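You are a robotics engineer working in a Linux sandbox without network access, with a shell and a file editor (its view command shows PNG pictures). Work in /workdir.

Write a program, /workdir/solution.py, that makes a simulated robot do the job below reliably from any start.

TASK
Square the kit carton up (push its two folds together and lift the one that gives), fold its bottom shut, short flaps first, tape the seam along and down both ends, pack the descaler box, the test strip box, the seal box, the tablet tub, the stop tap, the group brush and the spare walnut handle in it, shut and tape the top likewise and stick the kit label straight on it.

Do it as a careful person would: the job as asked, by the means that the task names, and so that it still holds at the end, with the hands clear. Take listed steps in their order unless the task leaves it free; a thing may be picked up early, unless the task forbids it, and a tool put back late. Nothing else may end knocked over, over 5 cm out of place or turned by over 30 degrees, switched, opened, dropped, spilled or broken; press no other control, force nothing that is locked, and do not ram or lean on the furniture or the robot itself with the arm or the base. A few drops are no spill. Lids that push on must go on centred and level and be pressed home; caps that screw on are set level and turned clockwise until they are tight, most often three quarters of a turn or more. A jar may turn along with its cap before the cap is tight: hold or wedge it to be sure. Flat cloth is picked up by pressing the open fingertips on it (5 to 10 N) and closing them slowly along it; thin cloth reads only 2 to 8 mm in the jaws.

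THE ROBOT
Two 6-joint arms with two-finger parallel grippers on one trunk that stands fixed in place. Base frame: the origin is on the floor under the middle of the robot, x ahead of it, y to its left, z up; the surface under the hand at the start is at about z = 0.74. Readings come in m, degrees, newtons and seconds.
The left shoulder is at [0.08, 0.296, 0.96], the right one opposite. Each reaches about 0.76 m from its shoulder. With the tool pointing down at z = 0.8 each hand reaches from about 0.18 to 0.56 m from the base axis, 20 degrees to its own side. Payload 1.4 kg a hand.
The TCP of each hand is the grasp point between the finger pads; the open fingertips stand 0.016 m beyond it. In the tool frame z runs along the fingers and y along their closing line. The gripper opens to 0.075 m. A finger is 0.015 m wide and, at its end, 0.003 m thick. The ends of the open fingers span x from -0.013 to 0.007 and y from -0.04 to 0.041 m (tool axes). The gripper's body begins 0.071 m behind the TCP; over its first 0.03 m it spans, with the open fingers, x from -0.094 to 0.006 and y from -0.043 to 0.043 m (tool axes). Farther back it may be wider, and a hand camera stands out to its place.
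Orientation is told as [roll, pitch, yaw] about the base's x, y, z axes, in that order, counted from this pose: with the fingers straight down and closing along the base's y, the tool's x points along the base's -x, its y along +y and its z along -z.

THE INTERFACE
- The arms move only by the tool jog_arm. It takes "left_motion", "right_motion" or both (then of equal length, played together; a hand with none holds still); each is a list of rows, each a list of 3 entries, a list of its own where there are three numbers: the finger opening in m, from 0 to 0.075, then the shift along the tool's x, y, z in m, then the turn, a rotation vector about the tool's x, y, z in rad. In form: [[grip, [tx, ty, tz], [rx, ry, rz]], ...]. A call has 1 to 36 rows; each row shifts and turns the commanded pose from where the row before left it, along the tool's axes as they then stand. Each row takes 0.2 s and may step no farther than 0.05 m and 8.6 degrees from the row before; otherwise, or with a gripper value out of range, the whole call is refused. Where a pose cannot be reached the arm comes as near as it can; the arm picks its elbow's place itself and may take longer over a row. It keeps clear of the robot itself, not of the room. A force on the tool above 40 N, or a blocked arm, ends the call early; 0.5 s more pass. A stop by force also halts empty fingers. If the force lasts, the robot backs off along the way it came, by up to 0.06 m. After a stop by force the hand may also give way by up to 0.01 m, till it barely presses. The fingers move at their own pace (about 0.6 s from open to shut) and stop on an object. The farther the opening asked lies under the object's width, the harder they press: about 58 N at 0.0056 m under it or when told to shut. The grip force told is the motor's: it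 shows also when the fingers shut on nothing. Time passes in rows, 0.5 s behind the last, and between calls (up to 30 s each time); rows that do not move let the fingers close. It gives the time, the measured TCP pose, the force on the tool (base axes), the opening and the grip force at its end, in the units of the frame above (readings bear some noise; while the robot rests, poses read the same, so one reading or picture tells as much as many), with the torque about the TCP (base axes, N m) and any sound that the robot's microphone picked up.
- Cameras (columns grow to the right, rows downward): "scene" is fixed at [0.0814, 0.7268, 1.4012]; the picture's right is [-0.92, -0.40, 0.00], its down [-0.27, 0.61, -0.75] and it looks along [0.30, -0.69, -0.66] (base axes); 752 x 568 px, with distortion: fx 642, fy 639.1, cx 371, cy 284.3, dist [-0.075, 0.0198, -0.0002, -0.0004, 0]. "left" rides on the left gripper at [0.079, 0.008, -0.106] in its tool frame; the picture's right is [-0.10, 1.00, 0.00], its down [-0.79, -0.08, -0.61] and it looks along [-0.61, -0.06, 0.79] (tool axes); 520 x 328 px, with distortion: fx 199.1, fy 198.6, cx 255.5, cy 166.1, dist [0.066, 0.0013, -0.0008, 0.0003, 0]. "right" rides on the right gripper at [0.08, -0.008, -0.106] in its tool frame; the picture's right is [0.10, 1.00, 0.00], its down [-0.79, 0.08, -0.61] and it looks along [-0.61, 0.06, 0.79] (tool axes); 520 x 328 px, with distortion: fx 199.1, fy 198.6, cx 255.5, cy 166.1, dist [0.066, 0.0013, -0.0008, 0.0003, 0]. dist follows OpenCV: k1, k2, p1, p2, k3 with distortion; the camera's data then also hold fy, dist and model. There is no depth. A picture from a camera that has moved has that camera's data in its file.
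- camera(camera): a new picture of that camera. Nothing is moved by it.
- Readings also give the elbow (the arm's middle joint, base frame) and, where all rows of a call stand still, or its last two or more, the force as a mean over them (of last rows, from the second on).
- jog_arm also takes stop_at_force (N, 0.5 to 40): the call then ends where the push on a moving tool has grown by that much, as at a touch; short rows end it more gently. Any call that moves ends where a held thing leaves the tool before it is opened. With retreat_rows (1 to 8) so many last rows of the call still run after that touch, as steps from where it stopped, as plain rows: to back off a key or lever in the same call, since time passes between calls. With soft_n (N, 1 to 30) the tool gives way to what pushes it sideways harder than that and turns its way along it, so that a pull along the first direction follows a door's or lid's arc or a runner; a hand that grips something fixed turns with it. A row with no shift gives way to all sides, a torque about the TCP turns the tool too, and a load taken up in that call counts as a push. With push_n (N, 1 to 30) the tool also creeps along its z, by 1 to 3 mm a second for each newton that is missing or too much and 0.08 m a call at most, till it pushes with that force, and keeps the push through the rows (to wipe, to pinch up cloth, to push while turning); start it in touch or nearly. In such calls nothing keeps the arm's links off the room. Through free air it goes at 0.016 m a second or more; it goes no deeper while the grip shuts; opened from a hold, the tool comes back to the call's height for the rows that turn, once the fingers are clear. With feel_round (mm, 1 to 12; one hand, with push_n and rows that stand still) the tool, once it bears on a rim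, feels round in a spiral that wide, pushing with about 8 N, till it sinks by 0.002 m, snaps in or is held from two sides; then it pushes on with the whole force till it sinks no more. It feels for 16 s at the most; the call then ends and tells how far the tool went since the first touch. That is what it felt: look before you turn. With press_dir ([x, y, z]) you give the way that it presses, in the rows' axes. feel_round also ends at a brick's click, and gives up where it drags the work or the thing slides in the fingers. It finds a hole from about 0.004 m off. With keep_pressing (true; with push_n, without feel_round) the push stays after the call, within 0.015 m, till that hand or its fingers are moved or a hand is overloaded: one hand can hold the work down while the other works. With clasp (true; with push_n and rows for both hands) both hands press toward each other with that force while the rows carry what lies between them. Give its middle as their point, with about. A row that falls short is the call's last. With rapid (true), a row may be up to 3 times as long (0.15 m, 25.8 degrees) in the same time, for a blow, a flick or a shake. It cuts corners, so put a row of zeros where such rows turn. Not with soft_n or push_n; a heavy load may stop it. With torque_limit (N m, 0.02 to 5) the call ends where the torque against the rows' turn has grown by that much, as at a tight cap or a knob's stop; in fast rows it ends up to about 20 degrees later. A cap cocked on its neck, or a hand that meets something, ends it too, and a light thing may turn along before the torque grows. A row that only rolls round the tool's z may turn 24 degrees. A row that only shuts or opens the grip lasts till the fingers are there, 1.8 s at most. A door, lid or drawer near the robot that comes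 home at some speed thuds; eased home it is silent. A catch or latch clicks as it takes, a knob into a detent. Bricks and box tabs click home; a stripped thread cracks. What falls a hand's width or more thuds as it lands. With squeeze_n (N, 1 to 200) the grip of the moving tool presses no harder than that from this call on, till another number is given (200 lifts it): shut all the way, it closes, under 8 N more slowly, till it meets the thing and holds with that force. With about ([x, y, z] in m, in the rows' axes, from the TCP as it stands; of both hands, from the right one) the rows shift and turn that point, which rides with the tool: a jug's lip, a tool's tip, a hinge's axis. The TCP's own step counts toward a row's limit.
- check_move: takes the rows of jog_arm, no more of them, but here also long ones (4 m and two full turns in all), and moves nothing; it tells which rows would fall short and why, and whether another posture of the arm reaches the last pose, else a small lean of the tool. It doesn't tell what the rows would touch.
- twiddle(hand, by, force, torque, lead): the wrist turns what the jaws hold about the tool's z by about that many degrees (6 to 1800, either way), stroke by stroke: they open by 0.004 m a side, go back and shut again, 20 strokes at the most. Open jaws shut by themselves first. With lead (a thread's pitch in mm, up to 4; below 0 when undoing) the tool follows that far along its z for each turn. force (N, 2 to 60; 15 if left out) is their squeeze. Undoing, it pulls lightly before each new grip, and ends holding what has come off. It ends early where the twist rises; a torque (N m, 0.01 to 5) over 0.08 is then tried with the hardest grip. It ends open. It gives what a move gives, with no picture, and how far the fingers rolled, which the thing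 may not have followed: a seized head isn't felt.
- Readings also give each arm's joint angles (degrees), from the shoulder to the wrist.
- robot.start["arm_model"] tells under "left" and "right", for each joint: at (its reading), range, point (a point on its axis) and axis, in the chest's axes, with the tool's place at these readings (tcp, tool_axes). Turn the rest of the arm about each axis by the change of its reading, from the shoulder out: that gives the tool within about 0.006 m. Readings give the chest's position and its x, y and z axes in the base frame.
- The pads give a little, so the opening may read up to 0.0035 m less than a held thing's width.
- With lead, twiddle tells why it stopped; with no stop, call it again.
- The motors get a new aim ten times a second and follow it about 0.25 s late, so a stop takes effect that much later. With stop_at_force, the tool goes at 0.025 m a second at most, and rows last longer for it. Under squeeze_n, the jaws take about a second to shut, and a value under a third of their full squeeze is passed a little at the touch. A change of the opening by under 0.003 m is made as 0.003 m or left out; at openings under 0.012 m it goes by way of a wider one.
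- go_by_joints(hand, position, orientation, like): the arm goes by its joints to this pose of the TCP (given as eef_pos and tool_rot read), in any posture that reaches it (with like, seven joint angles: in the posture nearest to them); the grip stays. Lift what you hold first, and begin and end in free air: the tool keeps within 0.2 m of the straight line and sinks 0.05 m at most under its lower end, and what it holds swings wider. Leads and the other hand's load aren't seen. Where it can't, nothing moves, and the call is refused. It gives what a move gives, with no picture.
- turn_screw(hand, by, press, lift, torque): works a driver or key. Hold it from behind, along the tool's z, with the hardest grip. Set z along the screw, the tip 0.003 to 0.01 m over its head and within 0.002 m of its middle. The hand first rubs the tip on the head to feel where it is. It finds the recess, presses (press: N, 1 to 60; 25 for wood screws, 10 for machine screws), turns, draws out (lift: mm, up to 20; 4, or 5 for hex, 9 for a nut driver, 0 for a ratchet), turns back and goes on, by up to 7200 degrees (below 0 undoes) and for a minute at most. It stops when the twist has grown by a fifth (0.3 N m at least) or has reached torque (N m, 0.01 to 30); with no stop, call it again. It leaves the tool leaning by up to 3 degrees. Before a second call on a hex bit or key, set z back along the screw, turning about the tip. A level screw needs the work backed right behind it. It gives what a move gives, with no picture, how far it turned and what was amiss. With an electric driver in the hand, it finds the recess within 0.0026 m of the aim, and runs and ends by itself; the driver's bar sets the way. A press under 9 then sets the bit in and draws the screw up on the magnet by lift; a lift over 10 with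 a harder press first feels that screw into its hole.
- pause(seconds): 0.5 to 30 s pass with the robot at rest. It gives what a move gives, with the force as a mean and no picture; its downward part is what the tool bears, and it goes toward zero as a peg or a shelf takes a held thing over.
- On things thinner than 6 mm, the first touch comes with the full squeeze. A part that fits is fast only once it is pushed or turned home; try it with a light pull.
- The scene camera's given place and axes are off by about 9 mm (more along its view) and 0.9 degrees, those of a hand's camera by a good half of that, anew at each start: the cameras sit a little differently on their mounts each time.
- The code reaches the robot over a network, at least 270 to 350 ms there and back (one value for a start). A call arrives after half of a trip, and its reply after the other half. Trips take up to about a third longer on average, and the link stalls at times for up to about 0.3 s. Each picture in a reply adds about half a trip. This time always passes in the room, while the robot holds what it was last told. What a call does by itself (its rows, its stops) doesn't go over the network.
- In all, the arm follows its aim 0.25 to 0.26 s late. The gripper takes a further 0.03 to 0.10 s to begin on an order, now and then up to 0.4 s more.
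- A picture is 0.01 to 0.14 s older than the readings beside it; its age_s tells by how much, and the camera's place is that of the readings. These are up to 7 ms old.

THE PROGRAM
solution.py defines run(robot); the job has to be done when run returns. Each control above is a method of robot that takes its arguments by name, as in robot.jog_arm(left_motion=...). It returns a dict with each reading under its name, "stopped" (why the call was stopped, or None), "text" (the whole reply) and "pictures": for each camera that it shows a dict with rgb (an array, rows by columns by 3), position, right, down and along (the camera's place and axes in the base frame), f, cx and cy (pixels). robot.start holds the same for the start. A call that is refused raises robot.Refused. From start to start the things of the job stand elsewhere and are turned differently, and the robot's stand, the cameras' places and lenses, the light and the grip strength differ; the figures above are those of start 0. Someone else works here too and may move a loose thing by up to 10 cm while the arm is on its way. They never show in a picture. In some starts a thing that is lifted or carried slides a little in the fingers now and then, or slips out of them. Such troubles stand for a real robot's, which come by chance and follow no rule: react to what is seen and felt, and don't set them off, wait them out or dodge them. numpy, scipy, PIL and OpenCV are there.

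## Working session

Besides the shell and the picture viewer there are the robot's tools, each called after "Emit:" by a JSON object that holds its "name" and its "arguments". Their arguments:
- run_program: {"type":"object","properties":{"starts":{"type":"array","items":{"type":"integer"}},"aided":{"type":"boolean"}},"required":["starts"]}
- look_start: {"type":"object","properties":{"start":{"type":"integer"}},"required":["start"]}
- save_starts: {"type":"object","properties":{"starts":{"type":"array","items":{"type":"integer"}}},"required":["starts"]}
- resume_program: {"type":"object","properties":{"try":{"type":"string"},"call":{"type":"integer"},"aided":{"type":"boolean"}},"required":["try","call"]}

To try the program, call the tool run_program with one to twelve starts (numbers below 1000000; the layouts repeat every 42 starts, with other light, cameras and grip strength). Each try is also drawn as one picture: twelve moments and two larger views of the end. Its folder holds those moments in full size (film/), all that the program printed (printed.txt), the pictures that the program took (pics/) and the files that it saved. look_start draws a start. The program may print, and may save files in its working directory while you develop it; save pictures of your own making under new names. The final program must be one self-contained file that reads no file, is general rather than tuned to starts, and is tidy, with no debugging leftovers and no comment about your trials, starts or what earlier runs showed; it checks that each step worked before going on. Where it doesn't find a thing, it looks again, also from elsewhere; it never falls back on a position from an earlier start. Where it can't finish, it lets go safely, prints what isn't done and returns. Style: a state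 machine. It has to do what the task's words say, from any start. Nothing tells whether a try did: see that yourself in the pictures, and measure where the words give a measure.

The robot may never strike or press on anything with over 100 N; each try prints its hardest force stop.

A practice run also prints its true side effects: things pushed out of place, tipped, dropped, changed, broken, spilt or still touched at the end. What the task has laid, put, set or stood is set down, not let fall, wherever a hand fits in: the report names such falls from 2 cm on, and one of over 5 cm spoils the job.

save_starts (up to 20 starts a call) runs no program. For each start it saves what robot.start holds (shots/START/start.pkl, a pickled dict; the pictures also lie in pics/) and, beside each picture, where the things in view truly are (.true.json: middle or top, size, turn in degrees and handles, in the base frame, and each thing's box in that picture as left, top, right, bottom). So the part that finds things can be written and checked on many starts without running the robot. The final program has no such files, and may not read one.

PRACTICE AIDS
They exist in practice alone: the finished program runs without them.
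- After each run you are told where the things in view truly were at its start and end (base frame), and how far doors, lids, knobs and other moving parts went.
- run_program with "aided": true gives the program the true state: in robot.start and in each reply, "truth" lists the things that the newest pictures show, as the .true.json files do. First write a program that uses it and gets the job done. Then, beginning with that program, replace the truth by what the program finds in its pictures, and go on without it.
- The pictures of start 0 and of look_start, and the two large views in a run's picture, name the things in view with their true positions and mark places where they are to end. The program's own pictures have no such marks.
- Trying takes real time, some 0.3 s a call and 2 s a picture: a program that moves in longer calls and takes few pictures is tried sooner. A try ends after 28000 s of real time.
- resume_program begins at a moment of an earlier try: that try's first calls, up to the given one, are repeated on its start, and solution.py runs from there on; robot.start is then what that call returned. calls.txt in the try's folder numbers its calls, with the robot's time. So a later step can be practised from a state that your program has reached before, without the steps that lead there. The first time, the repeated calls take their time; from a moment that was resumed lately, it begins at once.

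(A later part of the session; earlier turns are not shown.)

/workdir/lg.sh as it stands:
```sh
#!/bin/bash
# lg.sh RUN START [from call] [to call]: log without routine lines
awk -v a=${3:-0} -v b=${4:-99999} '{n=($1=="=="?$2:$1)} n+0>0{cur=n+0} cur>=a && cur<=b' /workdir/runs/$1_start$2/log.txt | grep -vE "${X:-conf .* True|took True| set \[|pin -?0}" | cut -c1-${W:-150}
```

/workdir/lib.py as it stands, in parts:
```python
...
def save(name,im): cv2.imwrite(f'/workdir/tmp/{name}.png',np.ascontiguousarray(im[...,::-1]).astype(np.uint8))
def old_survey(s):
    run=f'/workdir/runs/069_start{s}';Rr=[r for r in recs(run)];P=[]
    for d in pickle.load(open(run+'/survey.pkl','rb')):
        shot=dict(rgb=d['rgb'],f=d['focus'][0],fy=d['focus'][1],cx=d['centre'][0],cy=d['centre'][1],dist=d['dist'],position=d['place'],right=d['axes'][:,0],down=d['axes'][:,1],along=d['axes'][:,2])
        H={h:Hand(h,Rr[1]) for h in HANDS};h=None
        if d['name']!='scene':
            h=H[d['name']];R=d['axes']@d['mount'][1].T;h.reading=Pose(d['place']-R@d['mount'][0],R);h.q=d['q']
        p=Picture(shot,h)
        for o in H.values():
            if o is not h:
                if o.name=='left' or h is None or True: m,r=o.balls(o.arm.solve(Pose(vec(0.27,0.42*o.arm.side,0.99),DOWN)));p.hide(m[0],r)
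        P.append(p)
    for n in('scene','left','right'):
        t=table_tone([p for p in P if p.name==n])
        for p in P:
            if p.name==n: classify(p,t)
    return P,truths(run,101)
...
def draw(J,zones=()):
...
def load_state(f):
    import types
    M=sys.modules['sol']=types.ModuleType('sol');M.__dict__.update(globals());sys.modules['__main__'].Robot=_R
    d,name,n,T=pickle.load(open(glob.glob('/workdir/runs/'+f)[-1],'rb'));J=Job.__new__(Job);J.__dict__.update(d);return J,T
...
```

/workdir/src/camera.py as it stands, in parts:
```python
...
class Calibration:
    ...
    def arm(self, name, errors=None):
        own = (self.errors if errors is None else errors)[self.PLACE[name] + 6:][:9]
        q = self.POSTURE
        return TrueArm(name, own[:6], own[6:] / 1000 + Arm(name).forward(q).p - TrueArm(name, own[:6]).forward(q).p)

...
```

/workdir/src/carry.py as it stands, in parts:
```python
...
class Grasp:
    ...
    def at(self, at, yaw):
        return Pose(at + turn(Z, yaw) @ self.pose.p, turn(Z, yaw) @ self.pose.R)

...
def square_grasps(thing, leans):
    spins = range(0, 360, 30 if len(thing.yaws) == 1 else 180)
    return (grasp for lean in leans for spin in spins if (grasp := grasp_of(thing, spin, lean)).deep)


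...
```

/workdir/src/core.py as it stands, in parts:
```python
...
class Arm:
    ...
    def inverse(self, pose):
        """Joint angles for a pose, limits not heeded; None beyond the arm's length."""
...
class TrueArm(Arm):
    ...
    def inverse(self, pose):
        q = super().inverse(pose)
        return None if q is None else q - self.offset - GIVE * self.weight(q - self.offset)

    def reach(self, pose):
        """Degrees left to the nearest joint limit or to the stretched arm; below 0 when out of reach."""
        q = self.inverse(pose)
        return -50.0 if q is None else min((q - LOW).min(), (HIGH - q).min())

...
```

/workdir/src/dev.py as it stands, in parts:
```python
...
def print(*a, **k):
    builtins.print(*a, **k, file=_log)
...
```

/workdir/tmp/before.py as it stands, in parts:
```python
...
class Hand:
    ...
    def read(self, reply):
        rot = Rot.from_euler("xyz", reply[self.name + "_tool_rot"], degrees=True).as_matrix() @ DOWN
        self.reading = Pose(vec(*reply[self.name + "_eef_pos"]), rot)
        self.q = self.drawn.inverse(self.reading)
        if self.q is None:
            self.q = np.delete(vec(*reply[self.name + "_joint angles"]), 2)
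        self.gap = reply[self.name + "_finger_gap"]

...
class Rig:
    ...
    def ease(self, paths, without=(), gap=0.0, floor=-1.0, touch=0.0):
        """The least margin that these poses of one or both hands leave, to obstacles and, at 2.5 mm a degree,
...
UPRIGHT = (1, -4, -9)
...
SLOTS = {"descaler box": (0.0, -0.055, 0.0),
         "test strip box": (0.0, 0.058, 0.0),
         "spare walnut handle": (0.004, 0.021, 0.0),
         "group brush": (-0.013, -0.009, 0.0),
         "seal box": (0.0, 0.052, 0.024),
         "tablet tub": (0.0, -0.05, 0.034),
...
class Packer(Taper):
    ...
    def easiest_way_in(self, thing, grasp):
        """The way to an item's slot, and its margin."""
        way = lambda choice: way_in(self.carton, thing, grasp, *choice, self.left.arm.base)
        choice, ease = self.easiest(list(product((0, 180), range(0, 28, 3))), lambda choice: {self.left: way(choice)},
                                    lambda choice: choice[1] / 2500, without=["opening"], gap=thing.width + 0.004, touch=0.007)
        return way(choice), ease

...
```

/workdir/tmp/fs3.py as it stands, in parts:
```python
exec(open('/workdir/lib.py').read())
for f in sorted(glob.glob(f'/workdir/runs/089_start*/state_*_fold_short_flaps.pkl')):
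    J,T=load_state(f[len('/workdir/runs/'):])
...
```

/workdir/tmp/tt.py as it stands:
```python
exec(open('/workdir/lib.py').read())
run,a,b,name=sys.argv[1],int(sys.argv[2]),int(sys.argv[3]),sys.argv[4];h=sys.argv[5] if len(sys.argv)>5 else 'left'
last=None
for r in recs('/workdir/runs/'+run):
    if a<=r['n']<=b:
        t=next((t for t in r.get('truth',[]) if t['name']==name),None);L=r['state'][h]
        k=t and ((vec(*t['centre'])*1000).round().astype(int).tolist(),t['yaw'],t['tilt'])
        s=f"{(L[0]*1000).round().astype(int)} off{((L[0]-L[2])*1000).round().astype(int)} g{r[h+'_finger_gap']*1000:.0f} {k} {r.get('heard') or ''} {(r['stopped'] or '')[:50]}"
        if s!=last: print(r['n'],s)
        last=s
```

```bash
cd /workdir && cat > tmp/p21.py <<'E'
exec(open('/workdir/lib.py').read())
def table(f):
    J,T=load_state(f);out=[]
    for t in sorted(J.items,key=lambda t:list(SLOTS).index(t.name)):
        e=[]
        for g in square_grasps(t,UPRIGHT):
            try: e.append(J.easiest_way_in(t,g)[1])
            except Trouble: e.append(-1)
        out.append(f"{max(e)*1000:.0f}")
    print(f[:14],J.carton.at[:2],J.edges[0][0].round(2),' '.join(out),J.left.arm.offset.round(1))
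    return J
if __name__=='__main__':
  for r in sorted(glob.glob('/workdir/runs/093_start*')+glob.glob('/workdir/runs/089_start*')):
    fs=sorted(glob.glob(r+'/state_*_pack.pkl'),key=lambda f:int(f.split('_')[-2]))
    if fs: table(fs[0][len('/workdir/runs/'):])
E
python3 tmp/p21.py; grep -B1 -A3 Trouble runs/093_start21/log.txt | cut -c1-130
```

```text
089_start14/st [ 0.372 -0.004] 0.23 6 9 14 13 16 10 20 [-0.1 -0.2  0.2  2.5 -1.3  2.9]
089_start42/st [0.372 0.002] 0.18 6 9 14 13 16 10 20 [ 0.4  0.2 -0.   2.2  1.6  2.7]
089_start49/st [ 0.371 -0.002] 0.18 6 9 14 13 16 10 20 [ 0.3 -0.   0.1  1.5  2.   2.7]
089_start51/st [0.372 0.003] 0.23 6 9 14 13 16 10 20 [ 0.1 -0.1  0.1  1.9  1.3 -1.7]
089_start54/st [ 0.376 -0.001] 0.18 6 9 14 13 10 10 13 [-0.2 -0.2 -0.2  0.5 -1.2  1.9]
089_start56/st [ 0.377 -0.004] 0.23 6 9 14 13 16 10 20 [-0.1 -0.2  0.3  2.5 -1.4  3.6]
089_start58/st [0.362 0.002] 0.15 6 9 14 13 15 10 19 [-0.2 -0.1  0.3 -1.  -0.9  4.9]
089_start60/st [ 0.372 -0.001] 0.23 6 9 14 13 16 10 20 [ 0.3 -0.1  0.1  0.2  1.8 -1.9]
089_start61/st [0.371 0.   ] 0.23 6 9 14 13 16 10 20 [ 0.3 -0.1  0.1  2.7  1.2 -2.4]
089_start88/st [ 0.389 -0.001] 0.28 6 9 14 13 16 10 20 [ 0.  -0.2  0.   3.3  0.9  2.1]
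089_start90/st [ 0.392 -0.002] 0.28 6 9 14 13 10 6 11 [ 0.1  0.3 -0.  -2.7  1.7 -1.3]
093_start20/st [ 0.373 -0.002] 0.18 6 9 14 13 16 10 20 [-0.1 -0.3  0.1  2.2 -0.6 -2.5]
093_start21/st [0.404 0.   ] 0.28 2 2 6 11 2 2 2 [ 0.3 -0.  -0.4 -4.7  1.5  2.2]
093_start23/st [0.393 0.001] 0.27 6 9 14 13 16 10 20 [-0.   0.   0.1  4.7 -0.6  1.2]
093_start24/st [0.394 0.005] 0.28 6 9 14 13 10 10 13 [ 0.5 -0.1  0.1  0.1  2.3  2. ]
093_start25/st [ 0.375 -0.001] 0.23 6 9 14 13 16 14 20 [-0.4  0.1  0.1  7.8 -1.5  1. ]
093_start26/st [0.372 0.   ] 0.18 6 9 14 13 13 10 17 [ 0.2 -0.1 -0.1  0.1  0.9  5.5]
093_start27/st [ 0.373 -0.002] 0.18 6 9 14 13 13 10 17 [ 0.1  0.1 -0.1 -0.2  0.1  0.4]
093_start28/st [0.374 0.001] 0.18 6 9 14 13 16 10 20 [-0.2  0.3  0.   2.  -1.8 -2. ]
093_start29/st [ 0.373 -0.001] 0.18 6 9 14 13 16 10 20 [ 0.5 -0.1  0.2  0.1  2.2 -1.6]
093_start30/st [0.364 0.006] 0.18 6 9 14 13 16 14 20 [ 0.2 -0.1  0.4  3.8 -0.9 -0.6]
093_start31/st [0.366 0.002] 0.23 6 9 14 13 16 10 20 [ 0.5 -0.   0.1  1.1  2.2  0.1]
116 took True r z[ 0.3 -0.  -1. ] tw0 gap22
Trouble in clear: the move was stopped: stopped in row 5 (right hand): the held thing left the tool; the commanded pose is now the
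== 117 184s recover
125 spot tape gun True q0.72 v1.0 2,0,2
131 SEE q0.93 n3 438 20 y-90 s1 f0/0 err [ 0  0 -2] max 3 th=2 
--
140 took True l z[ 0.  0. -1.] tw0 gap51
Trouble in clear: the move was stopped: stopped in row 12 (left hand): the held thing left the tool; the commanded pose is now the
== 141 226s recover
148 spot tablet tub True q0.55 v0.7 6,-6,-0 TILT88
154 SEE q0.93 n3 438 20 y-90 s1 f0/0 err [ 0  0 -2] max 3 th=2 
```

```bash
cd /workdir && W=130 ./lg.sh 093 21 148 185 | grep -v '^!!' | head -12; python3 - <<'E'
exec(open('/workdir/lib.py').read())
J,T=load_state('093_start21/state_691_pack.pkl');L=J.left
for t in J.items:
    g=list(square_grasps(t,UPRIGHT))
    for gr in g[:6:2] if len(g)<10 else g[::12]:
        way,e=J.easiest_way_in(t,gr)
        print(t.name[-8:],round(e*1000),[round(L.arm.reach(p)) for p in way],[round(1000*J.ease({L:[p]},['opening'],t.width+.004,touch=.007)) for p in way],L.arm.inverse(way[0]).round())
E
```

```text
148 spot tablet tub True q0.55 v0.7 6,-6,-0 TILT88
154 SEE q0.93 n3 438 20 y-90 s1 f0/0 err [ 0  0 -2] max 3 th=2 
== 154 242s clear
154 take tablet tub l at[0.45 0.4 ] el93 w52 lean0 tilt0
162 259s shut | l [0.443 0.401 0.772] off[-1  1 -2] 0d g44  y-90 t0 th=2 
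169 take stop tap l at[0.33 0.36] el132 w22 lean0 tilt0
178 292s shut | l [0.333 0.353 0.763] off[ 1 -1  2] 0d g24  th=2 
185 take scaler box l at[0.45 0.21] el90 w48 lean15 tilt0
aler box -9 [-2, -3, 13, 20] [-5, -7, -9, -9] [ 45.  44.  42.  90.  89. -47.]
aler box -2 [6, 0, 10, 17] [14, 0, -2, -2] [ 44.  38.  52.  82.  86. -48.]
aler box 2 [12, 5, 11, 18] [30, 13, 2, 2] [ 42.  34.  60.  76.  82. -49.]
trip box -8 [-3, -3, -3, -3] [-8, -8, -7, -7] [ 33.  35.  62.  78.  87. 121.]
trip box -13 [-5, -5, -4, -4] [-12, -12, -11, -13] [ 34.  38.  55.  84.  92. 123.]
trip box 2 [5, 15, 42, 49] [12, 17, 2, 2] [ 39.  46.  40.  83.  82. -52.]
seal box -8 [-3, -3, -2, -2] [-8, -8, -8, -8] [ 33.  34.  62.  79.  87. 121.]
seal box -12 [-5, -4, -3, -3] [-12, -11, -11, -11] [ 34.  38.  55.  85.  92. 123.]
seal box 2 [4, 15, 38, 45] [10, 14, 3, 2] [ 39.  46.  40.  84.  82. -52.]
blet tub -10 [-3, -2, 10, 18] [-7, -5, -10, -9] [ 45.  45.  40.  91.  90. -47.]
blet tub -2 [5, 1, 7, 15] [12, 3, -2, -2] [ 43.  39.  51.  83.  86. -48.]
blet tub 2 [11, 6, 8, 16] [29, 15, 2, 2] [ 42.  34.  59.  77.  82. -49.]
stop tap -8 [-3, -3, -2, -2] [-8, -7, -4, -4] [ 33.  33.  64.  77.  87. 121.]
stop tap -9 [-3, -1, 11, 20] [-9, -3, 12, 8] [ 41.  52.  29.  91.  86. -51.]
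stop tap 2 [6, 6, 13, 21] [15, 16, 9, 2] [ 39.  44.  43.  82.  82. -52.]
up brush -11 [-5, -4, 16, 22] [-11, -11, 22, 2] [ 44.  51.  33.  93.  90. -48.]
up brush 11 [4, 5, 23, 29] [11, 13, 13, 13] [ 42.  44.  45.  84.  86. -49.]
up brush 5 [11, 13, 29, 36] [29, 31, 5, 5] [ 41.  39.  54.  77.  82. -50.]
t handle -9 [-4, -4, -4, -4] [-9, -9, -9, -9] [ 33.  31.  69.  76.  87. 122.]
t handle -3 [-1, 1, 21, 28] [-3, 3, 14, 6] [ 42.  49.  35.  89.  86. -50.]
t handle 6 [8, 10, 28, 35] [19, 25, 6, 6] [ 40.  42.  47.  80.  82. -51.]
```

```bash
cd /workdir && W=130 ./lg.sh 093 22 | grep -v '^!!' | grep -E 'edges|handle|Troub|GIVE' | head -12; W=170 ./lg.sh 093 24 1020 1400 | grep -v '^!!' | head -60
```

```text
edges (array([ 0.23 , -0.855]), array([0.91 , 0.435])) bench [  0.45   0.   -93.  ] 382 -169 y-95 s1 f0/0 err [-4 -1 -2] max 6 ['-
223 take nut handle r at[ 0.62 -0.17] el60 w30 lean-36 tilt0
255 spot nut handle True q0.61 v1.0 -2,-1,-1
255 dragged spare walnut handle [0.3182 0.1441 0.74  ] 178.91304347826087 -2,-1,-1
264 spot nut handle False q0.76 v0.2 -23,5,-2
277 spot nut handle True q0.84 v1.0 -12,0,2
277 dragged spare walnut handle [0.2335 0.1925 0.74  ] -176.73913043478262 -12,0,2
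Trouble in clear: the spare walnut handle is out of reach
Trouble in clear: the spare walnut handle is out of reach
Trouble in clear: the spare walnut handle is out of reach
Trouble in clear: the spare walnut handle is out of reach
Trouble in clear: the spare walnut handle is out of reach
1025 SEE q0.95 n3 362 -42 y-54 s90 f-4/4 err [-3  5  1] max 7 y-53 t90 th=92 lt=86 rb=90 rt=90 
1031 1787s shut | l [0.424 0.013 0.916] off[-1  1  2] 1d g3  y-53 t90 th=92 ft=4 lt=86 rb=90 rt=90 
1038 1798s bend_long  y-59 t90 th=92 ft=24 lt=86 rb=90 rt=90 
1044 SEE q0.94 n3 388 -44 y-58 s90 f-4/26 err [-3  3  1] max 8 y-59 t90 th=92 bb=90 ft=24 lt=86 rb=90 rt=90 
1051 1819s shut | l [ 0.308 -0.084  0.915] off[2 2 1] 0d g3  y-59 t90 th=92 bb=90 bt=-4 ft=24 lt=86 rb=90 rt=90 
1060 1832s bend_long  y-33 t90 th=91 bb=90 bt=20 ft=24 lt=86 rb=90 rt=90 
== 1060 1832s press_long_flaps
1066 SEE q0.93 n3 460 -20 y-34 s90 f29/26 err [-2  4  1] max 7 y-33 t90 th=91 bt=20 ft=24 lt=86 rb=90 rt=90 
1081 1863s press_long  y-32 t90 th=91 bt=45 ft=48 lt=88 rb=90 rt=90 
== 1081 1863s check_flaps
1087 SEE q0.91 n3 462 -18 y-32 s90 f56/50 err [-3  4  1] max 6 y-32 t90 th=91 bb=90 bt=45 ft=48 lt=88 rb=90 rt=90 
== 1087 1870s take_gun
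1087 take tape gun r at[ 0.4  -0.66] el58 w22 lean6 tilt0
1092 conf tape gun False q0.52 v0.2 -21,-4,0
1096 spot tape gun True q0.80 v1.6 2,2,2
1096 took False r z[ 0.1  0.  -1. ] tw0 gap75
== 1096 1890s take_gun
1096 take tape gun r at[ 0.42 -0.65] el50 w22 lean6 tilt0
1116 spot tape gun True q0.79 v1.6 2,2,1
1116 took False r z[ 0.1  0.  -1. ] tw0 gap75
== 1116 1917s take_gun
1116 take tape gun r at[ 0.42 -0.65] el51 w22 lean6 tilt0
1136 spot tape gun True q0.79 v1.6 3,1,2
1136 took False r z[ 0.1  0.  -1. ] tw0 gap75
== 1136 1944s take_gun
1136 take tape gun r at[ 0.42 -0.65] el50 w22 lean6 tilt0
1156 spot tape gun True q0.79 v1.6 3,1,2
1156 took False r z[ 0.1  0.  -1. ] tw0 gap75
== 1156 1970s take_gun
1156 take tape gun r at[ 0.42 -0.65] el50 w22 lean6 tilt0
1176 spot tape gun True q0.79 v1.6 2,2,1
1176 took False r z[ 0.1  0.  -1. ] tw0 gap75
== 1176 1997s take_gun
1176 take tape gun r at[ 0.42 -0.65] el51 w22 lean6 tilt0
1196 spot tape gun True q0.79 v1.6 2,2,1
1196 took False r z[ 0.1  0.  -1. ] tw0 gap75
== 1196 2025s take_gun
1196 take tape gun r at[ 0.42 -0.65] el51 w22 lean6 tilt0
1216 spot tape gun True q0.79 v1.6 3,2,2
1216 took False r z[ 0.1  0.  -1. ] tw0 gap75
== 1216 2052s take_gun
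1216 take tape gun r at[ 0.42 -0.65] el50 w22 lean6 tilt0
1236 spot tape gun True q0.79 v1.6 3,2,2
1236 took False r z[ 0.1  0.  -1. ] tw0 gap75
== 1236 2079s take_gun
1236 take tape gun r at[ 0.42 -0.65] el50 w22 lean6 tilt0
1256 spot tape gun True q0.80 v1.6 3,1,2
1256 took False r z[ 0.1  0.  -1. ] tw0 gap75
== 1256 2106s take_gun
1256 take tape gun r at[ 0.42 -0.65] el50 w22 lean6 tilt0
1276 spot tape gun True q0.80 v1.6 3,1,2
1276 took False r z[ 0.1  0.  -1. ] tw0 gap75
== 1276 2133s take_gun
1276 take tape gun r at[ 0.42 -0.65] el50 w22 lean6 tilt0
1296 spot tape gun True q0.79 v1.6 3,2,2
1296 took False r z[ 0.1  0.  -1. ] tw0 gap75
== 1296 2160s take_gun
1296 take tape gun r at[ 0.42 -0.65] el50 w22 lean6 tilt0
1316 spot tape gun True q0.79 v1.6 3,2,2
1316 took False r z[ 0.1  0.  -1. ] tw0 gap75
```

```bash
cd /workdir && python3 tmp/tt.py 093_start24 1096 1112 'blue tape gun' right | cut -c1-120; W=130 ./lg.sh 093 24 | grep -E -B2 -A6 'Troub' | cut -c1-130; W=130 ./lg.sh 093 24 | grep -E 'tape gun|set |let go.*r \[' | head -20
```

```text
1096 [ 348 -556  969] off[-4  1 -9] g75 ([481, -583, 769], 40.0, 0)  
1097 [ 442 -623  828] off[ -8   7 -11] g60 ([481, -583, 769], 40.0, 0)  
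1101 [ 438 -629  797] off[ -9   7 -12] g60 ([481, -583, 769], 40.0, 0)  
1102 [ 438 -631  797] off[ -8   6 -12] g60 ([481, -583, 769], 40.0, 0)  
1103 [ 439 -631  797] off[ -8   6 -12] g60 ([481, -583, 769], 40.0, 0)  
1104 [ 440 -632  799] off[ -7   4 -10] g60 ([481, -583, 769], 40.0, 0)  
1105 [ 440 -631  778] off[-8  4 -8] g60 ([481, -583, 769], 40.0, 0)  
1106 [ 440 -630  777] off[ -8   5 -10] g60 ([481, -583, 769], 40.0, 0)  
1107 [ 440 -631  777] off[-7  4 -9] g60 ([481, -583, 769], 40.0, 0)  
1108 [ 441 -631  776] off[ -7   5 -10] g60 ([481, -583, 769], 40.0, 0)  
1109 [ 442 -631  757] off[-7  3 -7] g60 ([481, -583, 769], 40.0, 0)  
1110 [ 442 -631  757] off[-7  4 -7] g60 ([481, -583, 769], 40.0, 0)  
1112 [ 439 -632  831] off[-6  5 -8] g60 ([481, -583, 769], 40.0, 0)  
115 take tablet tub l at[0.48 0.23] el87 w52 lean0 tilt0
124 195s shut | l [0.479 0.227 0.772] off[ 1 -1 -2] 0d g51  y-90 t0 th=2 
Trouble in clear: the move was stopped: stopped in row 3 (left hand): the held thing left the tool; the commanded pose is now the 
== 126 200s recover
133 spot tablet tub True q0.47 v2.0 -2,3,-0 TILT88
140 SEE q0.94 n3 465 -122 y-90 s1 f0/0 err [ 0  3 -2] max 4 y-90 t0 th=2 
== 140 221s clear
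140 take tablet tub l at[0.43 0.27] el105 w52 lean0 tilt0
149 238s shut | l [0.432 0.266 0.776] off[1 0 2] 0d g42  th=2 
Trouble in clear: the move was stopped: stopped in row 18 (left hand): the held thing left the tool; the commanded pose is now the
== 152 246s recover
159 spot tablet tub True q0.78 v1.0 6,14,0
166 SEE q0.95 n3 465 -123 y-90 s1 f0/0 err [ 0  2 -2] max 4 y-90 t0 th=2 
== 166 266s clear
166 take tablet tub l at[0.44 0.41] el101 w52 lean0 tilt0
169 conf tablet tub False q0.80 v1.0 6,14,0
101 take tape gun r at[ 0.4  -0.57] el84 w22 lean-15 tilt0
545 take tape gun r at[ 0.4  -0.66] el58 w22 lean6 tilt0
632 1091s let go | r [ 0.437 -0.637  0.77 ] off[ 7 -3  6] 2d g22 rip  snap y-32 t90 th=89 lb=90 
1087 take tape gun r at[ 0.4  -0.66] el58 w22 lean6 tilt0
1092 conf tape gun False q0.52 v0.2 -21,-4,0
1096 spot tape gun True q0.80 v1.6 2,2,2
1096 take tape gun r at[ 0.42 -0.65] el50 w22 lean6 tilt0
1116 spot tape gun True q0.79 v1.6 2,2,1
1116 take tape gun r at[ 0.42 -0.65] el51 w22 lean6 tilt0
1136 spot tape gun True q0.79 v1.6 3,1,2
1136 take tape gun r at[ 0.42 -0.65] el50 w22 lean6 tilt0
1156 spot tape gun True q0.79 v1.6 3,1,2
1156 take tape gun r at[ 0.42 -0.65] el50 w22 lean6 tilt0
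1176 spot tape gun True q0.79 v1.6 2,2,1
1176 take tape gun r at[ 0.42 -0.65] el51 w22 lean6 tilt0
1196 spot tape gun True q0.79 v1.6 2,2,1
1196 take tape gun r at[ 0.42 -0.65] el51 w22 lean6 tilt0
1216 spot tape gun True q0.79 v1.6 3,2,2
1216 take tape gun r at[ 0.42 -0.65] el50 w22 lean6 tilt0
1236 spot tape gun True q0.79 v1.6 3,2,2
```

```bash
cd /workdir && W=130 ./lg.sh 093 22 215 280 | grep -v '^!!' | head -14; python3 - <<'E'
exec(open('/workdir/lib.py').read())
fs=sorted(glob.glob('runs/093_start22/state_*_clear.pkl'),key=lambda f:int(f.split('_')[-2]));print(fs)
J,T=load_state(fs[-1][5:]);im=draw(J,J.keep_out)
J0,T=load_state(fs[0][5:]);im0=draw(J0,J.keep_out)
save('e',cv2.resize(np.hstack([im0,im]),None,fx=1.4,fy=1.4))
E
```

```text
216 374s shut | l [0.595 0.324 0.77 ] off[2 0 1] 1d g49  th=2 
223 take nut handle r at[ 0.62 -0.17] el60 w30 lean-36 tilt0
236 406s shut | r [ 0.616 -0.167  0.758] off[-1  0 -2] 1d g31  th=2 
255 spot nut handle True q0.61 v1.0 -2,-1,-1
255 dragged spare walnut handle [0.3182 0.1441 0.74  ] 178.91304347826087 -2,-1,-1
264 spot nut handle False q0.76 v0.2 -23,5,-2
277 spot nut handle True q0.84 v1.0 -12,0,2
277 dragged spare walnut handle [0.2335 0.1925 0.74  ] -176.73913043478262 -12,0,2
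Trouble in clear: the spare walnut handle is out of reach
== 277 500s recover
['runs/093_start22/state_101_clear.pkl', 'runs/093_start22/state_116_clear.pkl', 'runs/093_start22/state_287_clear.pkl', 'runs/093_start22/state_297_clear.pkl', 'runs/093_start22/state_307_clear.pkl', 'runs/093_start22/state_317_clear.pkl']
```

View /workdir/tmp/e.png

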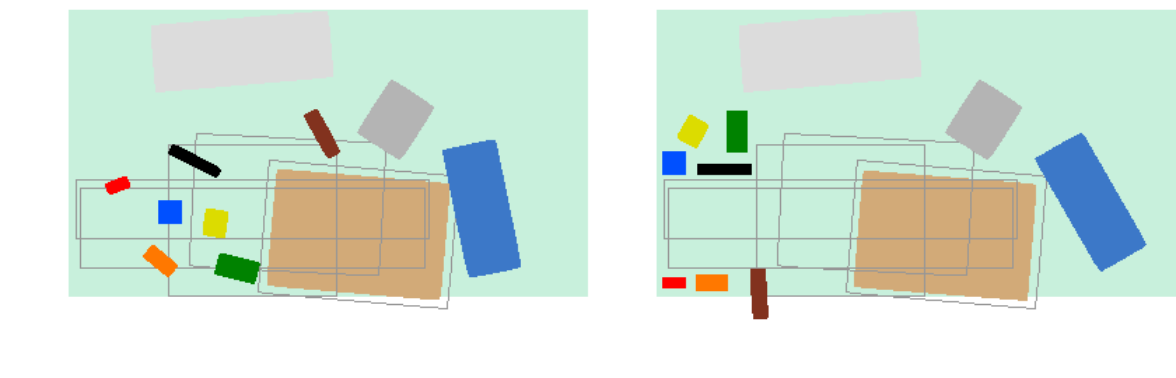

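```bash
cd /workdir && wc -l src/*.py && cat src/pack.py
```

```text
   167 src/camera.py
   268 src/carry.py
   252 src/core.py
   197 src/dev.py
     6 src/devtail.py
   375 src/fold.py
   343 src/job.py
   109 src/label.py
   237 src/motion.py
    79 src/pack.py
   121 src/plan.py
   170 src/survey.py
   197 src/tape.py
   389 src/things.py
  2910 total
# ---------------------------------------------------------------- packing

FLOOR = 2 * BOARD
UPRIGHT = (1, -4, -9)

# In the order of packing: the shift along the item's own x, the place across the carton and the height of what it
# rests on. All stay near the middle of the carton's length, since the short flaps dip in at its ends as they are folded.
SLOTS = {"descaler box": (0.0, -0.055, 0.0),
         "test strip box": (0.0, 0.058, 0.0),
         "spare walnut handle": (0.004, 0.021, 0.0),
         "group brush": (-0.013, -0.009, 0.0),
         "seal box": (0.0, 0.052, 0.024),
         "tablet tub": (0.0, -0.05, 0.034),
         "stop tap": (0.0, 0.046, 0.05)}


def slot_of(carton, thing, grasp, flip):
    """An item's place and turn in the carton."""
    shift, aside, base = SLOTS[thing.name]
    yaw = carton.yaw + flip - bearing(grasp.pose.R[:, 0])
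    return carton.at + shift * heading(yaw) + aside * carton.across + (FLOOR + base) * Z, yaw


def way_in(carton, thing, grasp, flip, tilt, shoulder):
    """Poses from above the flaps down to an item's slot. The hand is long, so it lies along the carton, and near
    a wall it tilts toward the middle. High up it leans away from the shoulder, to spare the wrist."""
    _, aside, base = SLOTS[thing.name]
    (at, yaw), outward = slot_of(carton, thing, grasp, flip), np.sign(aside) * carton.across
    level, edge, depth = grasp.at(at, yaw), at - thing.width / 2 * outward, carton.block()[2][2] - FLOOR - base

    def turned(axis, degrees):
        return Pose(edge + turn(axis, degrees) @ (level.p - edge), turn(axis, degrees) @ level.R)
    pose, half = (turned(np.cross(outward, Z), share * tilt) for share in (1, 0.4))
    above = turned(np.cross(at - shoulder, Z), 9) + (depth + 0.024) * Z - 0.6 * aside * carton.across
    return [above, half + (depth - 0.06) * Z - 0.4 * aside * carton.across, pose + 0.04 * Z, pose]


class Packer(Taper):
    """The robot as it puts the items into the open carton."""

    def easiest_way_in(self, thing, grasp):
        """The way to an item's slot, and its margin."""
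        way = lambda choice: way_in(self.carton, thing, grasp, *choice, self.left.arm.base)
        choice, ease = self.easiest(list(product((0, 180), range(0, 28, 3))), lambda choice: {self.left: way(choice)},
                                    lambda choice: choice[1] / 2500, without=["opening"], gap=thing.width + 0.004, touch=0.007)
        return way(choice), ease

    def lower_in(self, way):
        """Takes the held item in along this way, lets go of it and comes back out.
        Where another item holds the fingers up, it tries a little to the side."""
        left = self.left
        self.swing(left, way[0], carrying=True)
        self.settle(left, within=0.003, carrying=True)
        self.move(left, *way[1:-1], step=0.02, carrying=True)
        for aside in (0.0, 0.007, -0.007, 0.012, 0.0035):
            above, pose = (pose + aside * self.carton.across for pose in way[-2:])
            self.move(left, above, step=0.012, carrying=True)
            self.settle(left, carrying=True)
            self.move(left, pose + 0.012 * Z, step=0.012, carrying=True)
            self.move(left, pose, step=0.004)
            if (left.pose.p - pose.p)[2] < 0.017:
                break
        self.let_go(left, left.gap + 0.009)
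        self.move(left, above, step=0.015)
        self.move(left, way[1], way[0])

    def put_in(self, thing):
        """Sets an item down in its slot, or else makes it readier for that."""
        left = self.left
        grasps = self.usable(left, thing, square_grasps(thing, UPRIGHT), 0.003)
        grasps = grasps[thing.misses % max(len(grasps), 1):]
        ways = ((grasp, *self.easiest_way_in(thing, grasp)) for grasp in grasps)
        grasp, way = next(((grasp, way) for grasp, way, ease in ways if ease > 0.004), (None, None))
        if grasp is None:
            self.move_one([thing], [grown(self.carton.block(), 0.06)], [-4])
        elif self.take_up(left, thing, grasp):
            self.lower_in(way)
```

```bash
cd /workdir && cat src/job.py
```

```text
# ---------------------------------------------------------------- the job, state by state

class Job(Labeller):
    """Each state does a step, checks it and names the next state."""

    MOST_VISITS = {"pack": 30, "recover": 10, "place_flat": 12, "turn_over": 9, "take_gun": 12,
                   "check_flaps": 12, "face_carton": 10}
    AFTER_TROUBLE = {"loosen": "place_flat", "square": "place_flat", "stand_up": "place_flat",
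                     "tape_seam": "check_flaps", "lay_gun": "check_flaps", "stick_label": "take_label"}

    def __init__(self, robot):
        super().__init__(robot)
        self.to_do = ["square the carton", "fold and tape the bottom", "pack the items", "fold and tape the top",
                      "stick the label straight on", "put the tape gun back"]
        self.visits = Counter()
        self.bench = self.keep_out = self.interrupted = None

    def work(self, state):
        """Runs the states to their end; returns False if one of them has been tried too often."""
        self.visits.clear()
        while state is not None:
            name = state.__name__
            self.visits[name] += 1
            if self.visits[name] > self.MOST_VISITS.get(name, 6):
                return False
            state = self.step(state)
        return True

    def step(self, state):
        try:
            return state()
        except Exception as trouble:
            print(f"Trouble in {state.__name__}: {trouble}")
            if state != self.recover:
                self.interrupted = state.__name__
            return self.recover

    def done(self, part):
        if part in self.to_do:
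            self.to_do.remove(part)
            self.visits.clear()

    # ------------------------------------------------ getting ready

    def survey(self):
        pictures = self.calibrate()
        carton, fit = flat_carton(pictures, self.on_the_table)
        if fit.agreement < 0.8:
            raise Trouble("the carton was not found")
        self.seek(self.leaflet, self.label, self.gun, *self.items, pictures=pictures)
        self.carton = carton
        self.plan_bench()
        return self.clear

    def leeway(self, flat):
        """The room between the flat carton and what stands on the table."""
        return gap_between(flat.block(), (replace(self.label, size=(0.12, 0.118, FEEDER_HEIGHT), offset=0.026 * Y), self.leaflet))

    def plan_bench(self):
        """Chooses where to square the carton, and marks the parts of the table that the work needs."""
        def paths(flat):
            return {self.left: [pin_pose(flat, 0.03, 0.02), pin_pose(flat, 0.016, 0), stop_pose(flat, 0.018)],
                    self.right: [fork_pose(flat, 2, 0.007)[0].opened(OPEN) + 0.02 * flat.along]
                    + [fork_pose(flat, skew, 0.03)[0] for skew in (60, 125)]}
        places = [Carton(on_table(place), place[2]) for place in
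                  product(np.arange(0.39, 0.48, 0.01), np.arange(-0.04, 0.21, 0.02), range(-81, -106, -3))]
        costs = {flat: (abs(flat.at[1]) + abs(flat.at[0] - 0.44)) / 15 + abs(flat.yaw + 92) / 3000
                 + max(0.0, 0.01 - self.ease(self.clasps(replace(flat, skew=90.0)), ["carton", self.gun, *self.items]))
                 for flat in places if self.on_the_table(pin_pose(flat, 0.02, 0).tip) and self.leeway(flat) > 0.012}
        self.bench, _ = self.easiest(costs, paths, costs.get, without=["carton", self.gun, *self.items])
        self.keep_out = [grown(flat.block(), 0.02) for flat in (self.carton, self.detour(), self.bench)]
        self.keep_out += [block(self.bench.at - 0.015 * X, 0, (0.14, 0.84, 0.1)), block(vec(0.39, 0), 0, (0.19, 0.82, 0.1)),
                          block(vec(0.41, 0), 0, (0.36, 0.4, 0.1))]

    def detour(self):
        """A place short of the bench by way of which the flat carton gets past the label's feeder."""
        def squeeze(via):
            gaps = [self.leeway(flat) for flat in self.carton.way_to(via, self.bench)]
            return np.maximum(0.015 - vec(*gaps), 0).sum() + norm(via.at - self.bench.at) / 50
        return min((replace(self.bench, at=self.bench.at - back * X) for back in np.arange(0, 0.13, 0.03)), key=squeeze)

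    def clear(self):
        gun = self.gun
        if gun.home is None or gap_to(gun, gun.at, self.keep_out) < -0.02:
            self.stow_gun()
            return self.clear
        self.put_aside(self.keep_out)
        return self.place_flat

    def gun_places(self, xs, ys, yaws):
        """Places out of the way for the tape gun, the handiest first."""
        best = self.right.arm.base + 0.42 * heading(-45)
        return sorted(self.free_places(self.gun, xs, ys, yaws, self.keep_out),
                      key=lambda place: norm((place[0] - best)[:2]) + abs(wrap(place[1] - 40)) / 300)

    def gun_rests(self):
        """Places where the tape gun lies ready to be taken up for use."""
        places = self.gun_places(np.arange(0.24, 0.47, 0.02), np.arange(-0.68, -0.45, 0.02), range(20, 71, 10))
        return [place for place in places if self.grasp_ease(self.right, self.gun, gun_grasp(self.gun), *place) > 0.02]

    def plain_gun_grasps(self):
        """Grasps with the camera behind the gun or else over it. Those that lean over its roll hold the handle higher up."""
        gun = self.gun
        ways = [(180, lean, 0.015 + 0.008 * (lean > 0)) for lean in (-15, -5, -25, 8, 13, 18)]
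        ways += [(0, lean, -0.015) for lean in (6, 18, 28, -10, -25)]
        grasps = [grasp_of(gun, spin, lean, tilt, slide=slide) for tilt in (0, -14, 14) for spin, lean, slide in ways]
        grasps = [replace(grasp, pose=grasp.pose + 0.011 * (grasp.pose.R[0, 2] < 0) * Z, gap=0.06) for grasp in grasps]
        return [grasp for grasp in grasps if self.grasp_ease(self.right, gun, grasp, gun.at, gun.yaw) > 0.005]

    def stow_gun(self):
        """Takes the tape gun to a rest, or else part of the way there."""
        gun, xs, ys = self.gun, np.arange(0.24, 0.6, 0.03), np.arange(-0.68, -0.3, 0.03)
        halfway = self.gun_places(xs, ys, [gun.yaw + wrap(40 - gun.yaw) / 2])
        if not self.carry(self.right, gun, self.gun_rests() + halfway, self.plain_gun_grasps):
            self.drag_in(self.right, gun)

    # ------------------------------------------------ squaring the carton

    def place_flat(self):
        self.see_carton()
        carton, bench = self.carton, self.bench
        if carton.standing:
            return self.fold_short_flaps
        if carton.skew > 15:
            return self.stand_up if carton.skew > 75 else self.square
        if carton.near(bench, 0.017, 5):
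            return self.loosen
        self.slide(self.detour(), bench)
        return self.place_flat

    def loosen(self):
        if not self.break_open():
            return self.place_flat
        self.carton = replace(self.carton, skew=10.0)
        self.see_carton()
        return self.square

    def square(self):
        self.or_else = [replace(self.carton, skew=skew) for skew in (8.0, 50.0, 92.0)]
        self.push_square()
        self.carton = self.or_else.pop()
        return self.place_flat

    def stand_up(self):
        self.done("square the carton")
        self.roll()
        return self.place_flat

    # ------------------------------------------------ shutting the end that is up

    def fold_short_flaps(self):
        def paths(carton):
            return self.each(lambda hand: [short_pinch(hand, carton, 0.04), short_ready(hand, carton, 0.05)]
                             + [short_push(hand, carton, fold) for fold in (0, 30, 90, 135)]
                             + [astride(hand, carton, depth, 0.06) for depth in (-0.08, 0.0)]
                             + [long_pinch(carton, -1, 0, -0.03) if hand is self.left else parked(hand)])
        if self.carton.folds[1] == 0:
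            spot, _ = self.easiest(self.spots(range(-75, -49, 5)), paths, without=["carton"],
                                   cost=lambda spot: max(spot.at[0] - 0.4, 0) / 5 - (spot.yaw + 50) / 1000)
            squared = self.steer(spot)
            self.see_carton()
            if not squared and self.visits["fold_short_flaps"] < 3:
                return self.fold_short_flaps
            self.fold_short()
        return self.crease_short_flaps

    def crease_short_flaps(self):
        self.carton = replace(self.carton, skew=90.0)
        self.see_carton()
        return self.bend_long_flaps if self.crease_short() else self.fold_short_flaps

    def bend_long_flaps(self):
        """Bends the far long flap, then the near one. One that springs right back has met a short flap."""
        def pinches(carton):
            return {self.left: [long_pinch(carton, side, fold, depth)
                                for side in (1, -1) for fold, depth in ((0, -0.03), (50, 0.03), (27, -0.035))]}
        self.see_carton()
        if self.carton.folds[2] < 15:
            spot, _ = self.easiest(self.spots(range(-58, -29, 4)), pinches, without=["carton"],
                                   cost=lambda spot: norm(spot.at - self.carton.at) / 10)
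            self.bend_long(-1, 48, spot)
            self.see_carton()
        if self.carton.folds[2] < 6:
            return self.crease_short_flaps
        self.bend_long(1, 52, unpressed(self.taping_spot()))
        return self.press_long_flaps

    def press_long_flaps(self):
        self.see_carton()
        return self.check_flaps if self.press_long() else self.press_long_flaps

    def check_flaps(self):
        """Tape holds the long flaps down, or else the carton has to stand well for taping."""
        self.see_carton()
        if min(self.carton.folds) > 70 and self.visits["tape_seam"]:
            self.carton = replace(self.carton, folds=(90.0,) * 4)
            return self.face_carton
        placed = self.carton.near(self.taping_spot(), 0.035, 9)
        return self.take_gun if placed or self.visits["bend_long_flaps"] > 2 else self.bend_long_flaps

    def take_gun(self):
        gun, rests = self.gun, self.gun_rests()
        if self.grasp_ease(self.right, gun, gun_grasp(gun), gun.at, gun.yaw) < 0.008:
            self.stow_gun()
            return self.take_gun
        if not self.take_up(self.right, gun, gun_grasp(gun)):
            return self.take_gun
        self.right.taken_from = rests[0] if rests else self.right.taken_from
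        return self.tape_seam

    def tape_seam(self):
        self.draw_tape()
        return self.lay_gun

    def lay_gun(self):
        self.park(self.left)
        self.set_down(self.right, *self.right.taken_from)
        return self.check_flaps

    def slid_to_best(self, yaw, place, paths):
        """Slides the carton to the spot near this place that suits the poses best, unless it stands about as well."""
        spot, ease = self.easiest(self.spots([yaw]), paths, lambda spot: norm(spot.at - place) / 6, without=["carton"])
        if self.carton.near(spot, 0.035, 12) and self.ease(paths(self.carton), ["carton"]) > min(0.012, ease - 0.008):
            return False
        self.slide(spot)
        self.see_carton()
        return True

    def face_carton(self):
        """Turns the taped carton to face the robot, ready to be turned over or labelled."""
        yaw, paths = (-95, self.labelling) if self.carton.shut else (-90, self.clasps)
        return self.face_carton if self.slid_to_best(yaw, on_table((0.42, 0)), paths) else self.check_tape

    def check_tape(self):
        if self.tape_holds():
            self.done("fold and tape the top" if self.carton.shut else "fold and tape the bottom")
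        elif self.visits["tape_seam"] < 3:
            self.slide(self.taping_spot())
            self.see_carton()
            return self.take_gun
        return self.take_label if self.carton.shut else self.turn_over

    # ------------------------------------------------ packing

    def turn_over(self):
        """Rolls the carton twice, so that it stands on its taped bottom."""
        carton = self.carton
        if carton.standing and carton.shut:
            return self.pack
        if not self.slid_to_best(-90, on_table((0.42 if carton.standing else 0.38, 0)), self.clasps):
            self.roll()
            self.see_carton()
        return self.turn_over

    def pack(self):
        thing = next((thing for name in SLOTS for thing in self.standing_about() if thing.name == name), None)
        if thing is None:
            self.done("pack the items")
            self.see_carton()
            return self.fold_short_flaps
        self.put_in(thing)
        return self.pack

    # ------------------------------------------------ the label

    def take_label(self):
        if self.right.holds:
            return self.stick_label
        self.park(self.left)
        self.look_for(self.right, self.label)
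        return self.stick_label if self.peel_label() else self.take_label

    def stick_label(self):
        self.lay_label()
        return self.rub_label

    def rub_label(self):
        found = self.label_on_top(self.see_carton())
        if found is None:
            return self.take_label
        self.wipe_label(found[0])
        found = self.label_on_top(self.see_carton())
        if found is not None and abs(found[1]) < 6:
            self.done("stick the label straight on")
        return self.return_gun

    # ------------------------------------------------ ending and mending

    def return_gun(self):
        gun = self.gun
        if gun.home is not None and (norm(gun.at - gun.home[0]) > 0.025 or abs(wrap(gun.yaw - gun.home[1])) > 15):
            at, yaw = gun.home
            places = [(at + vec(x, y, 0), yaw) for x, y in ((0, 0), (0, -0.015), (0.015, 0), (-0.015, 0), (0, 0.015))]
            if not self.carry(self.right, gun, places, self.plain_gun_grasps):
                self.stow_gun()
            self.look_for(self.right, gun)
            return self.return_gun
        self.done("put the tape gun back")
        return self.withdraw

    def withdraw(self):
        self.park(self.left, self.right)
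        return None

    def free_hands(self):
        """Backs the hands off from what they touch, sets down what they carry and finds what they have lost."""
        self.pause(2)
        for hand in self.hands.values():
            hand.relax()
            if hand.holds and hand.holds[0] is not self.label and not hand.holds[1].filled(hand.gap):
                self.note_loss(hand)
            if not hand.holds:
                self.set_grip(hand, min(hand.gap + 0.02, OPEN))
            if self.room(hand, hand.q)[0] < 0.02:
                self.move(hand, hand.aim.ahead(-0.03) + 0.03 * Z, step=0.01)
        for hand in self.hands.values():
            if hand.holds and hand.holds[0] is not self.label:
                self.make_way(hand)
                self.set_down(hand, *hand.taken_from)
        while self.astray:
            self.find_lost(*self.astray[0])
            del self.astray[0]

    def recover(self):
        """After a step has gone wrong, sees how things stand and takes the work up again."""
        self.free_hands()
        if self.carton is not None:
            self.see_carton()
        return getattr(self, self.AFTER_TROUBLE.get(self.interrupted, self.interrupted))

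    def give_up(self):
        self.free_hands()
        if self.right.holds:
            self.put_label_back()
        return self.return_gun


def run(robot):
    job = Job(robot)
    if not job.work(job.survey):
        job.work(job.give_up)
    if job.to_do:
        print("Not done: " + ", ".join(job.to_do))
```

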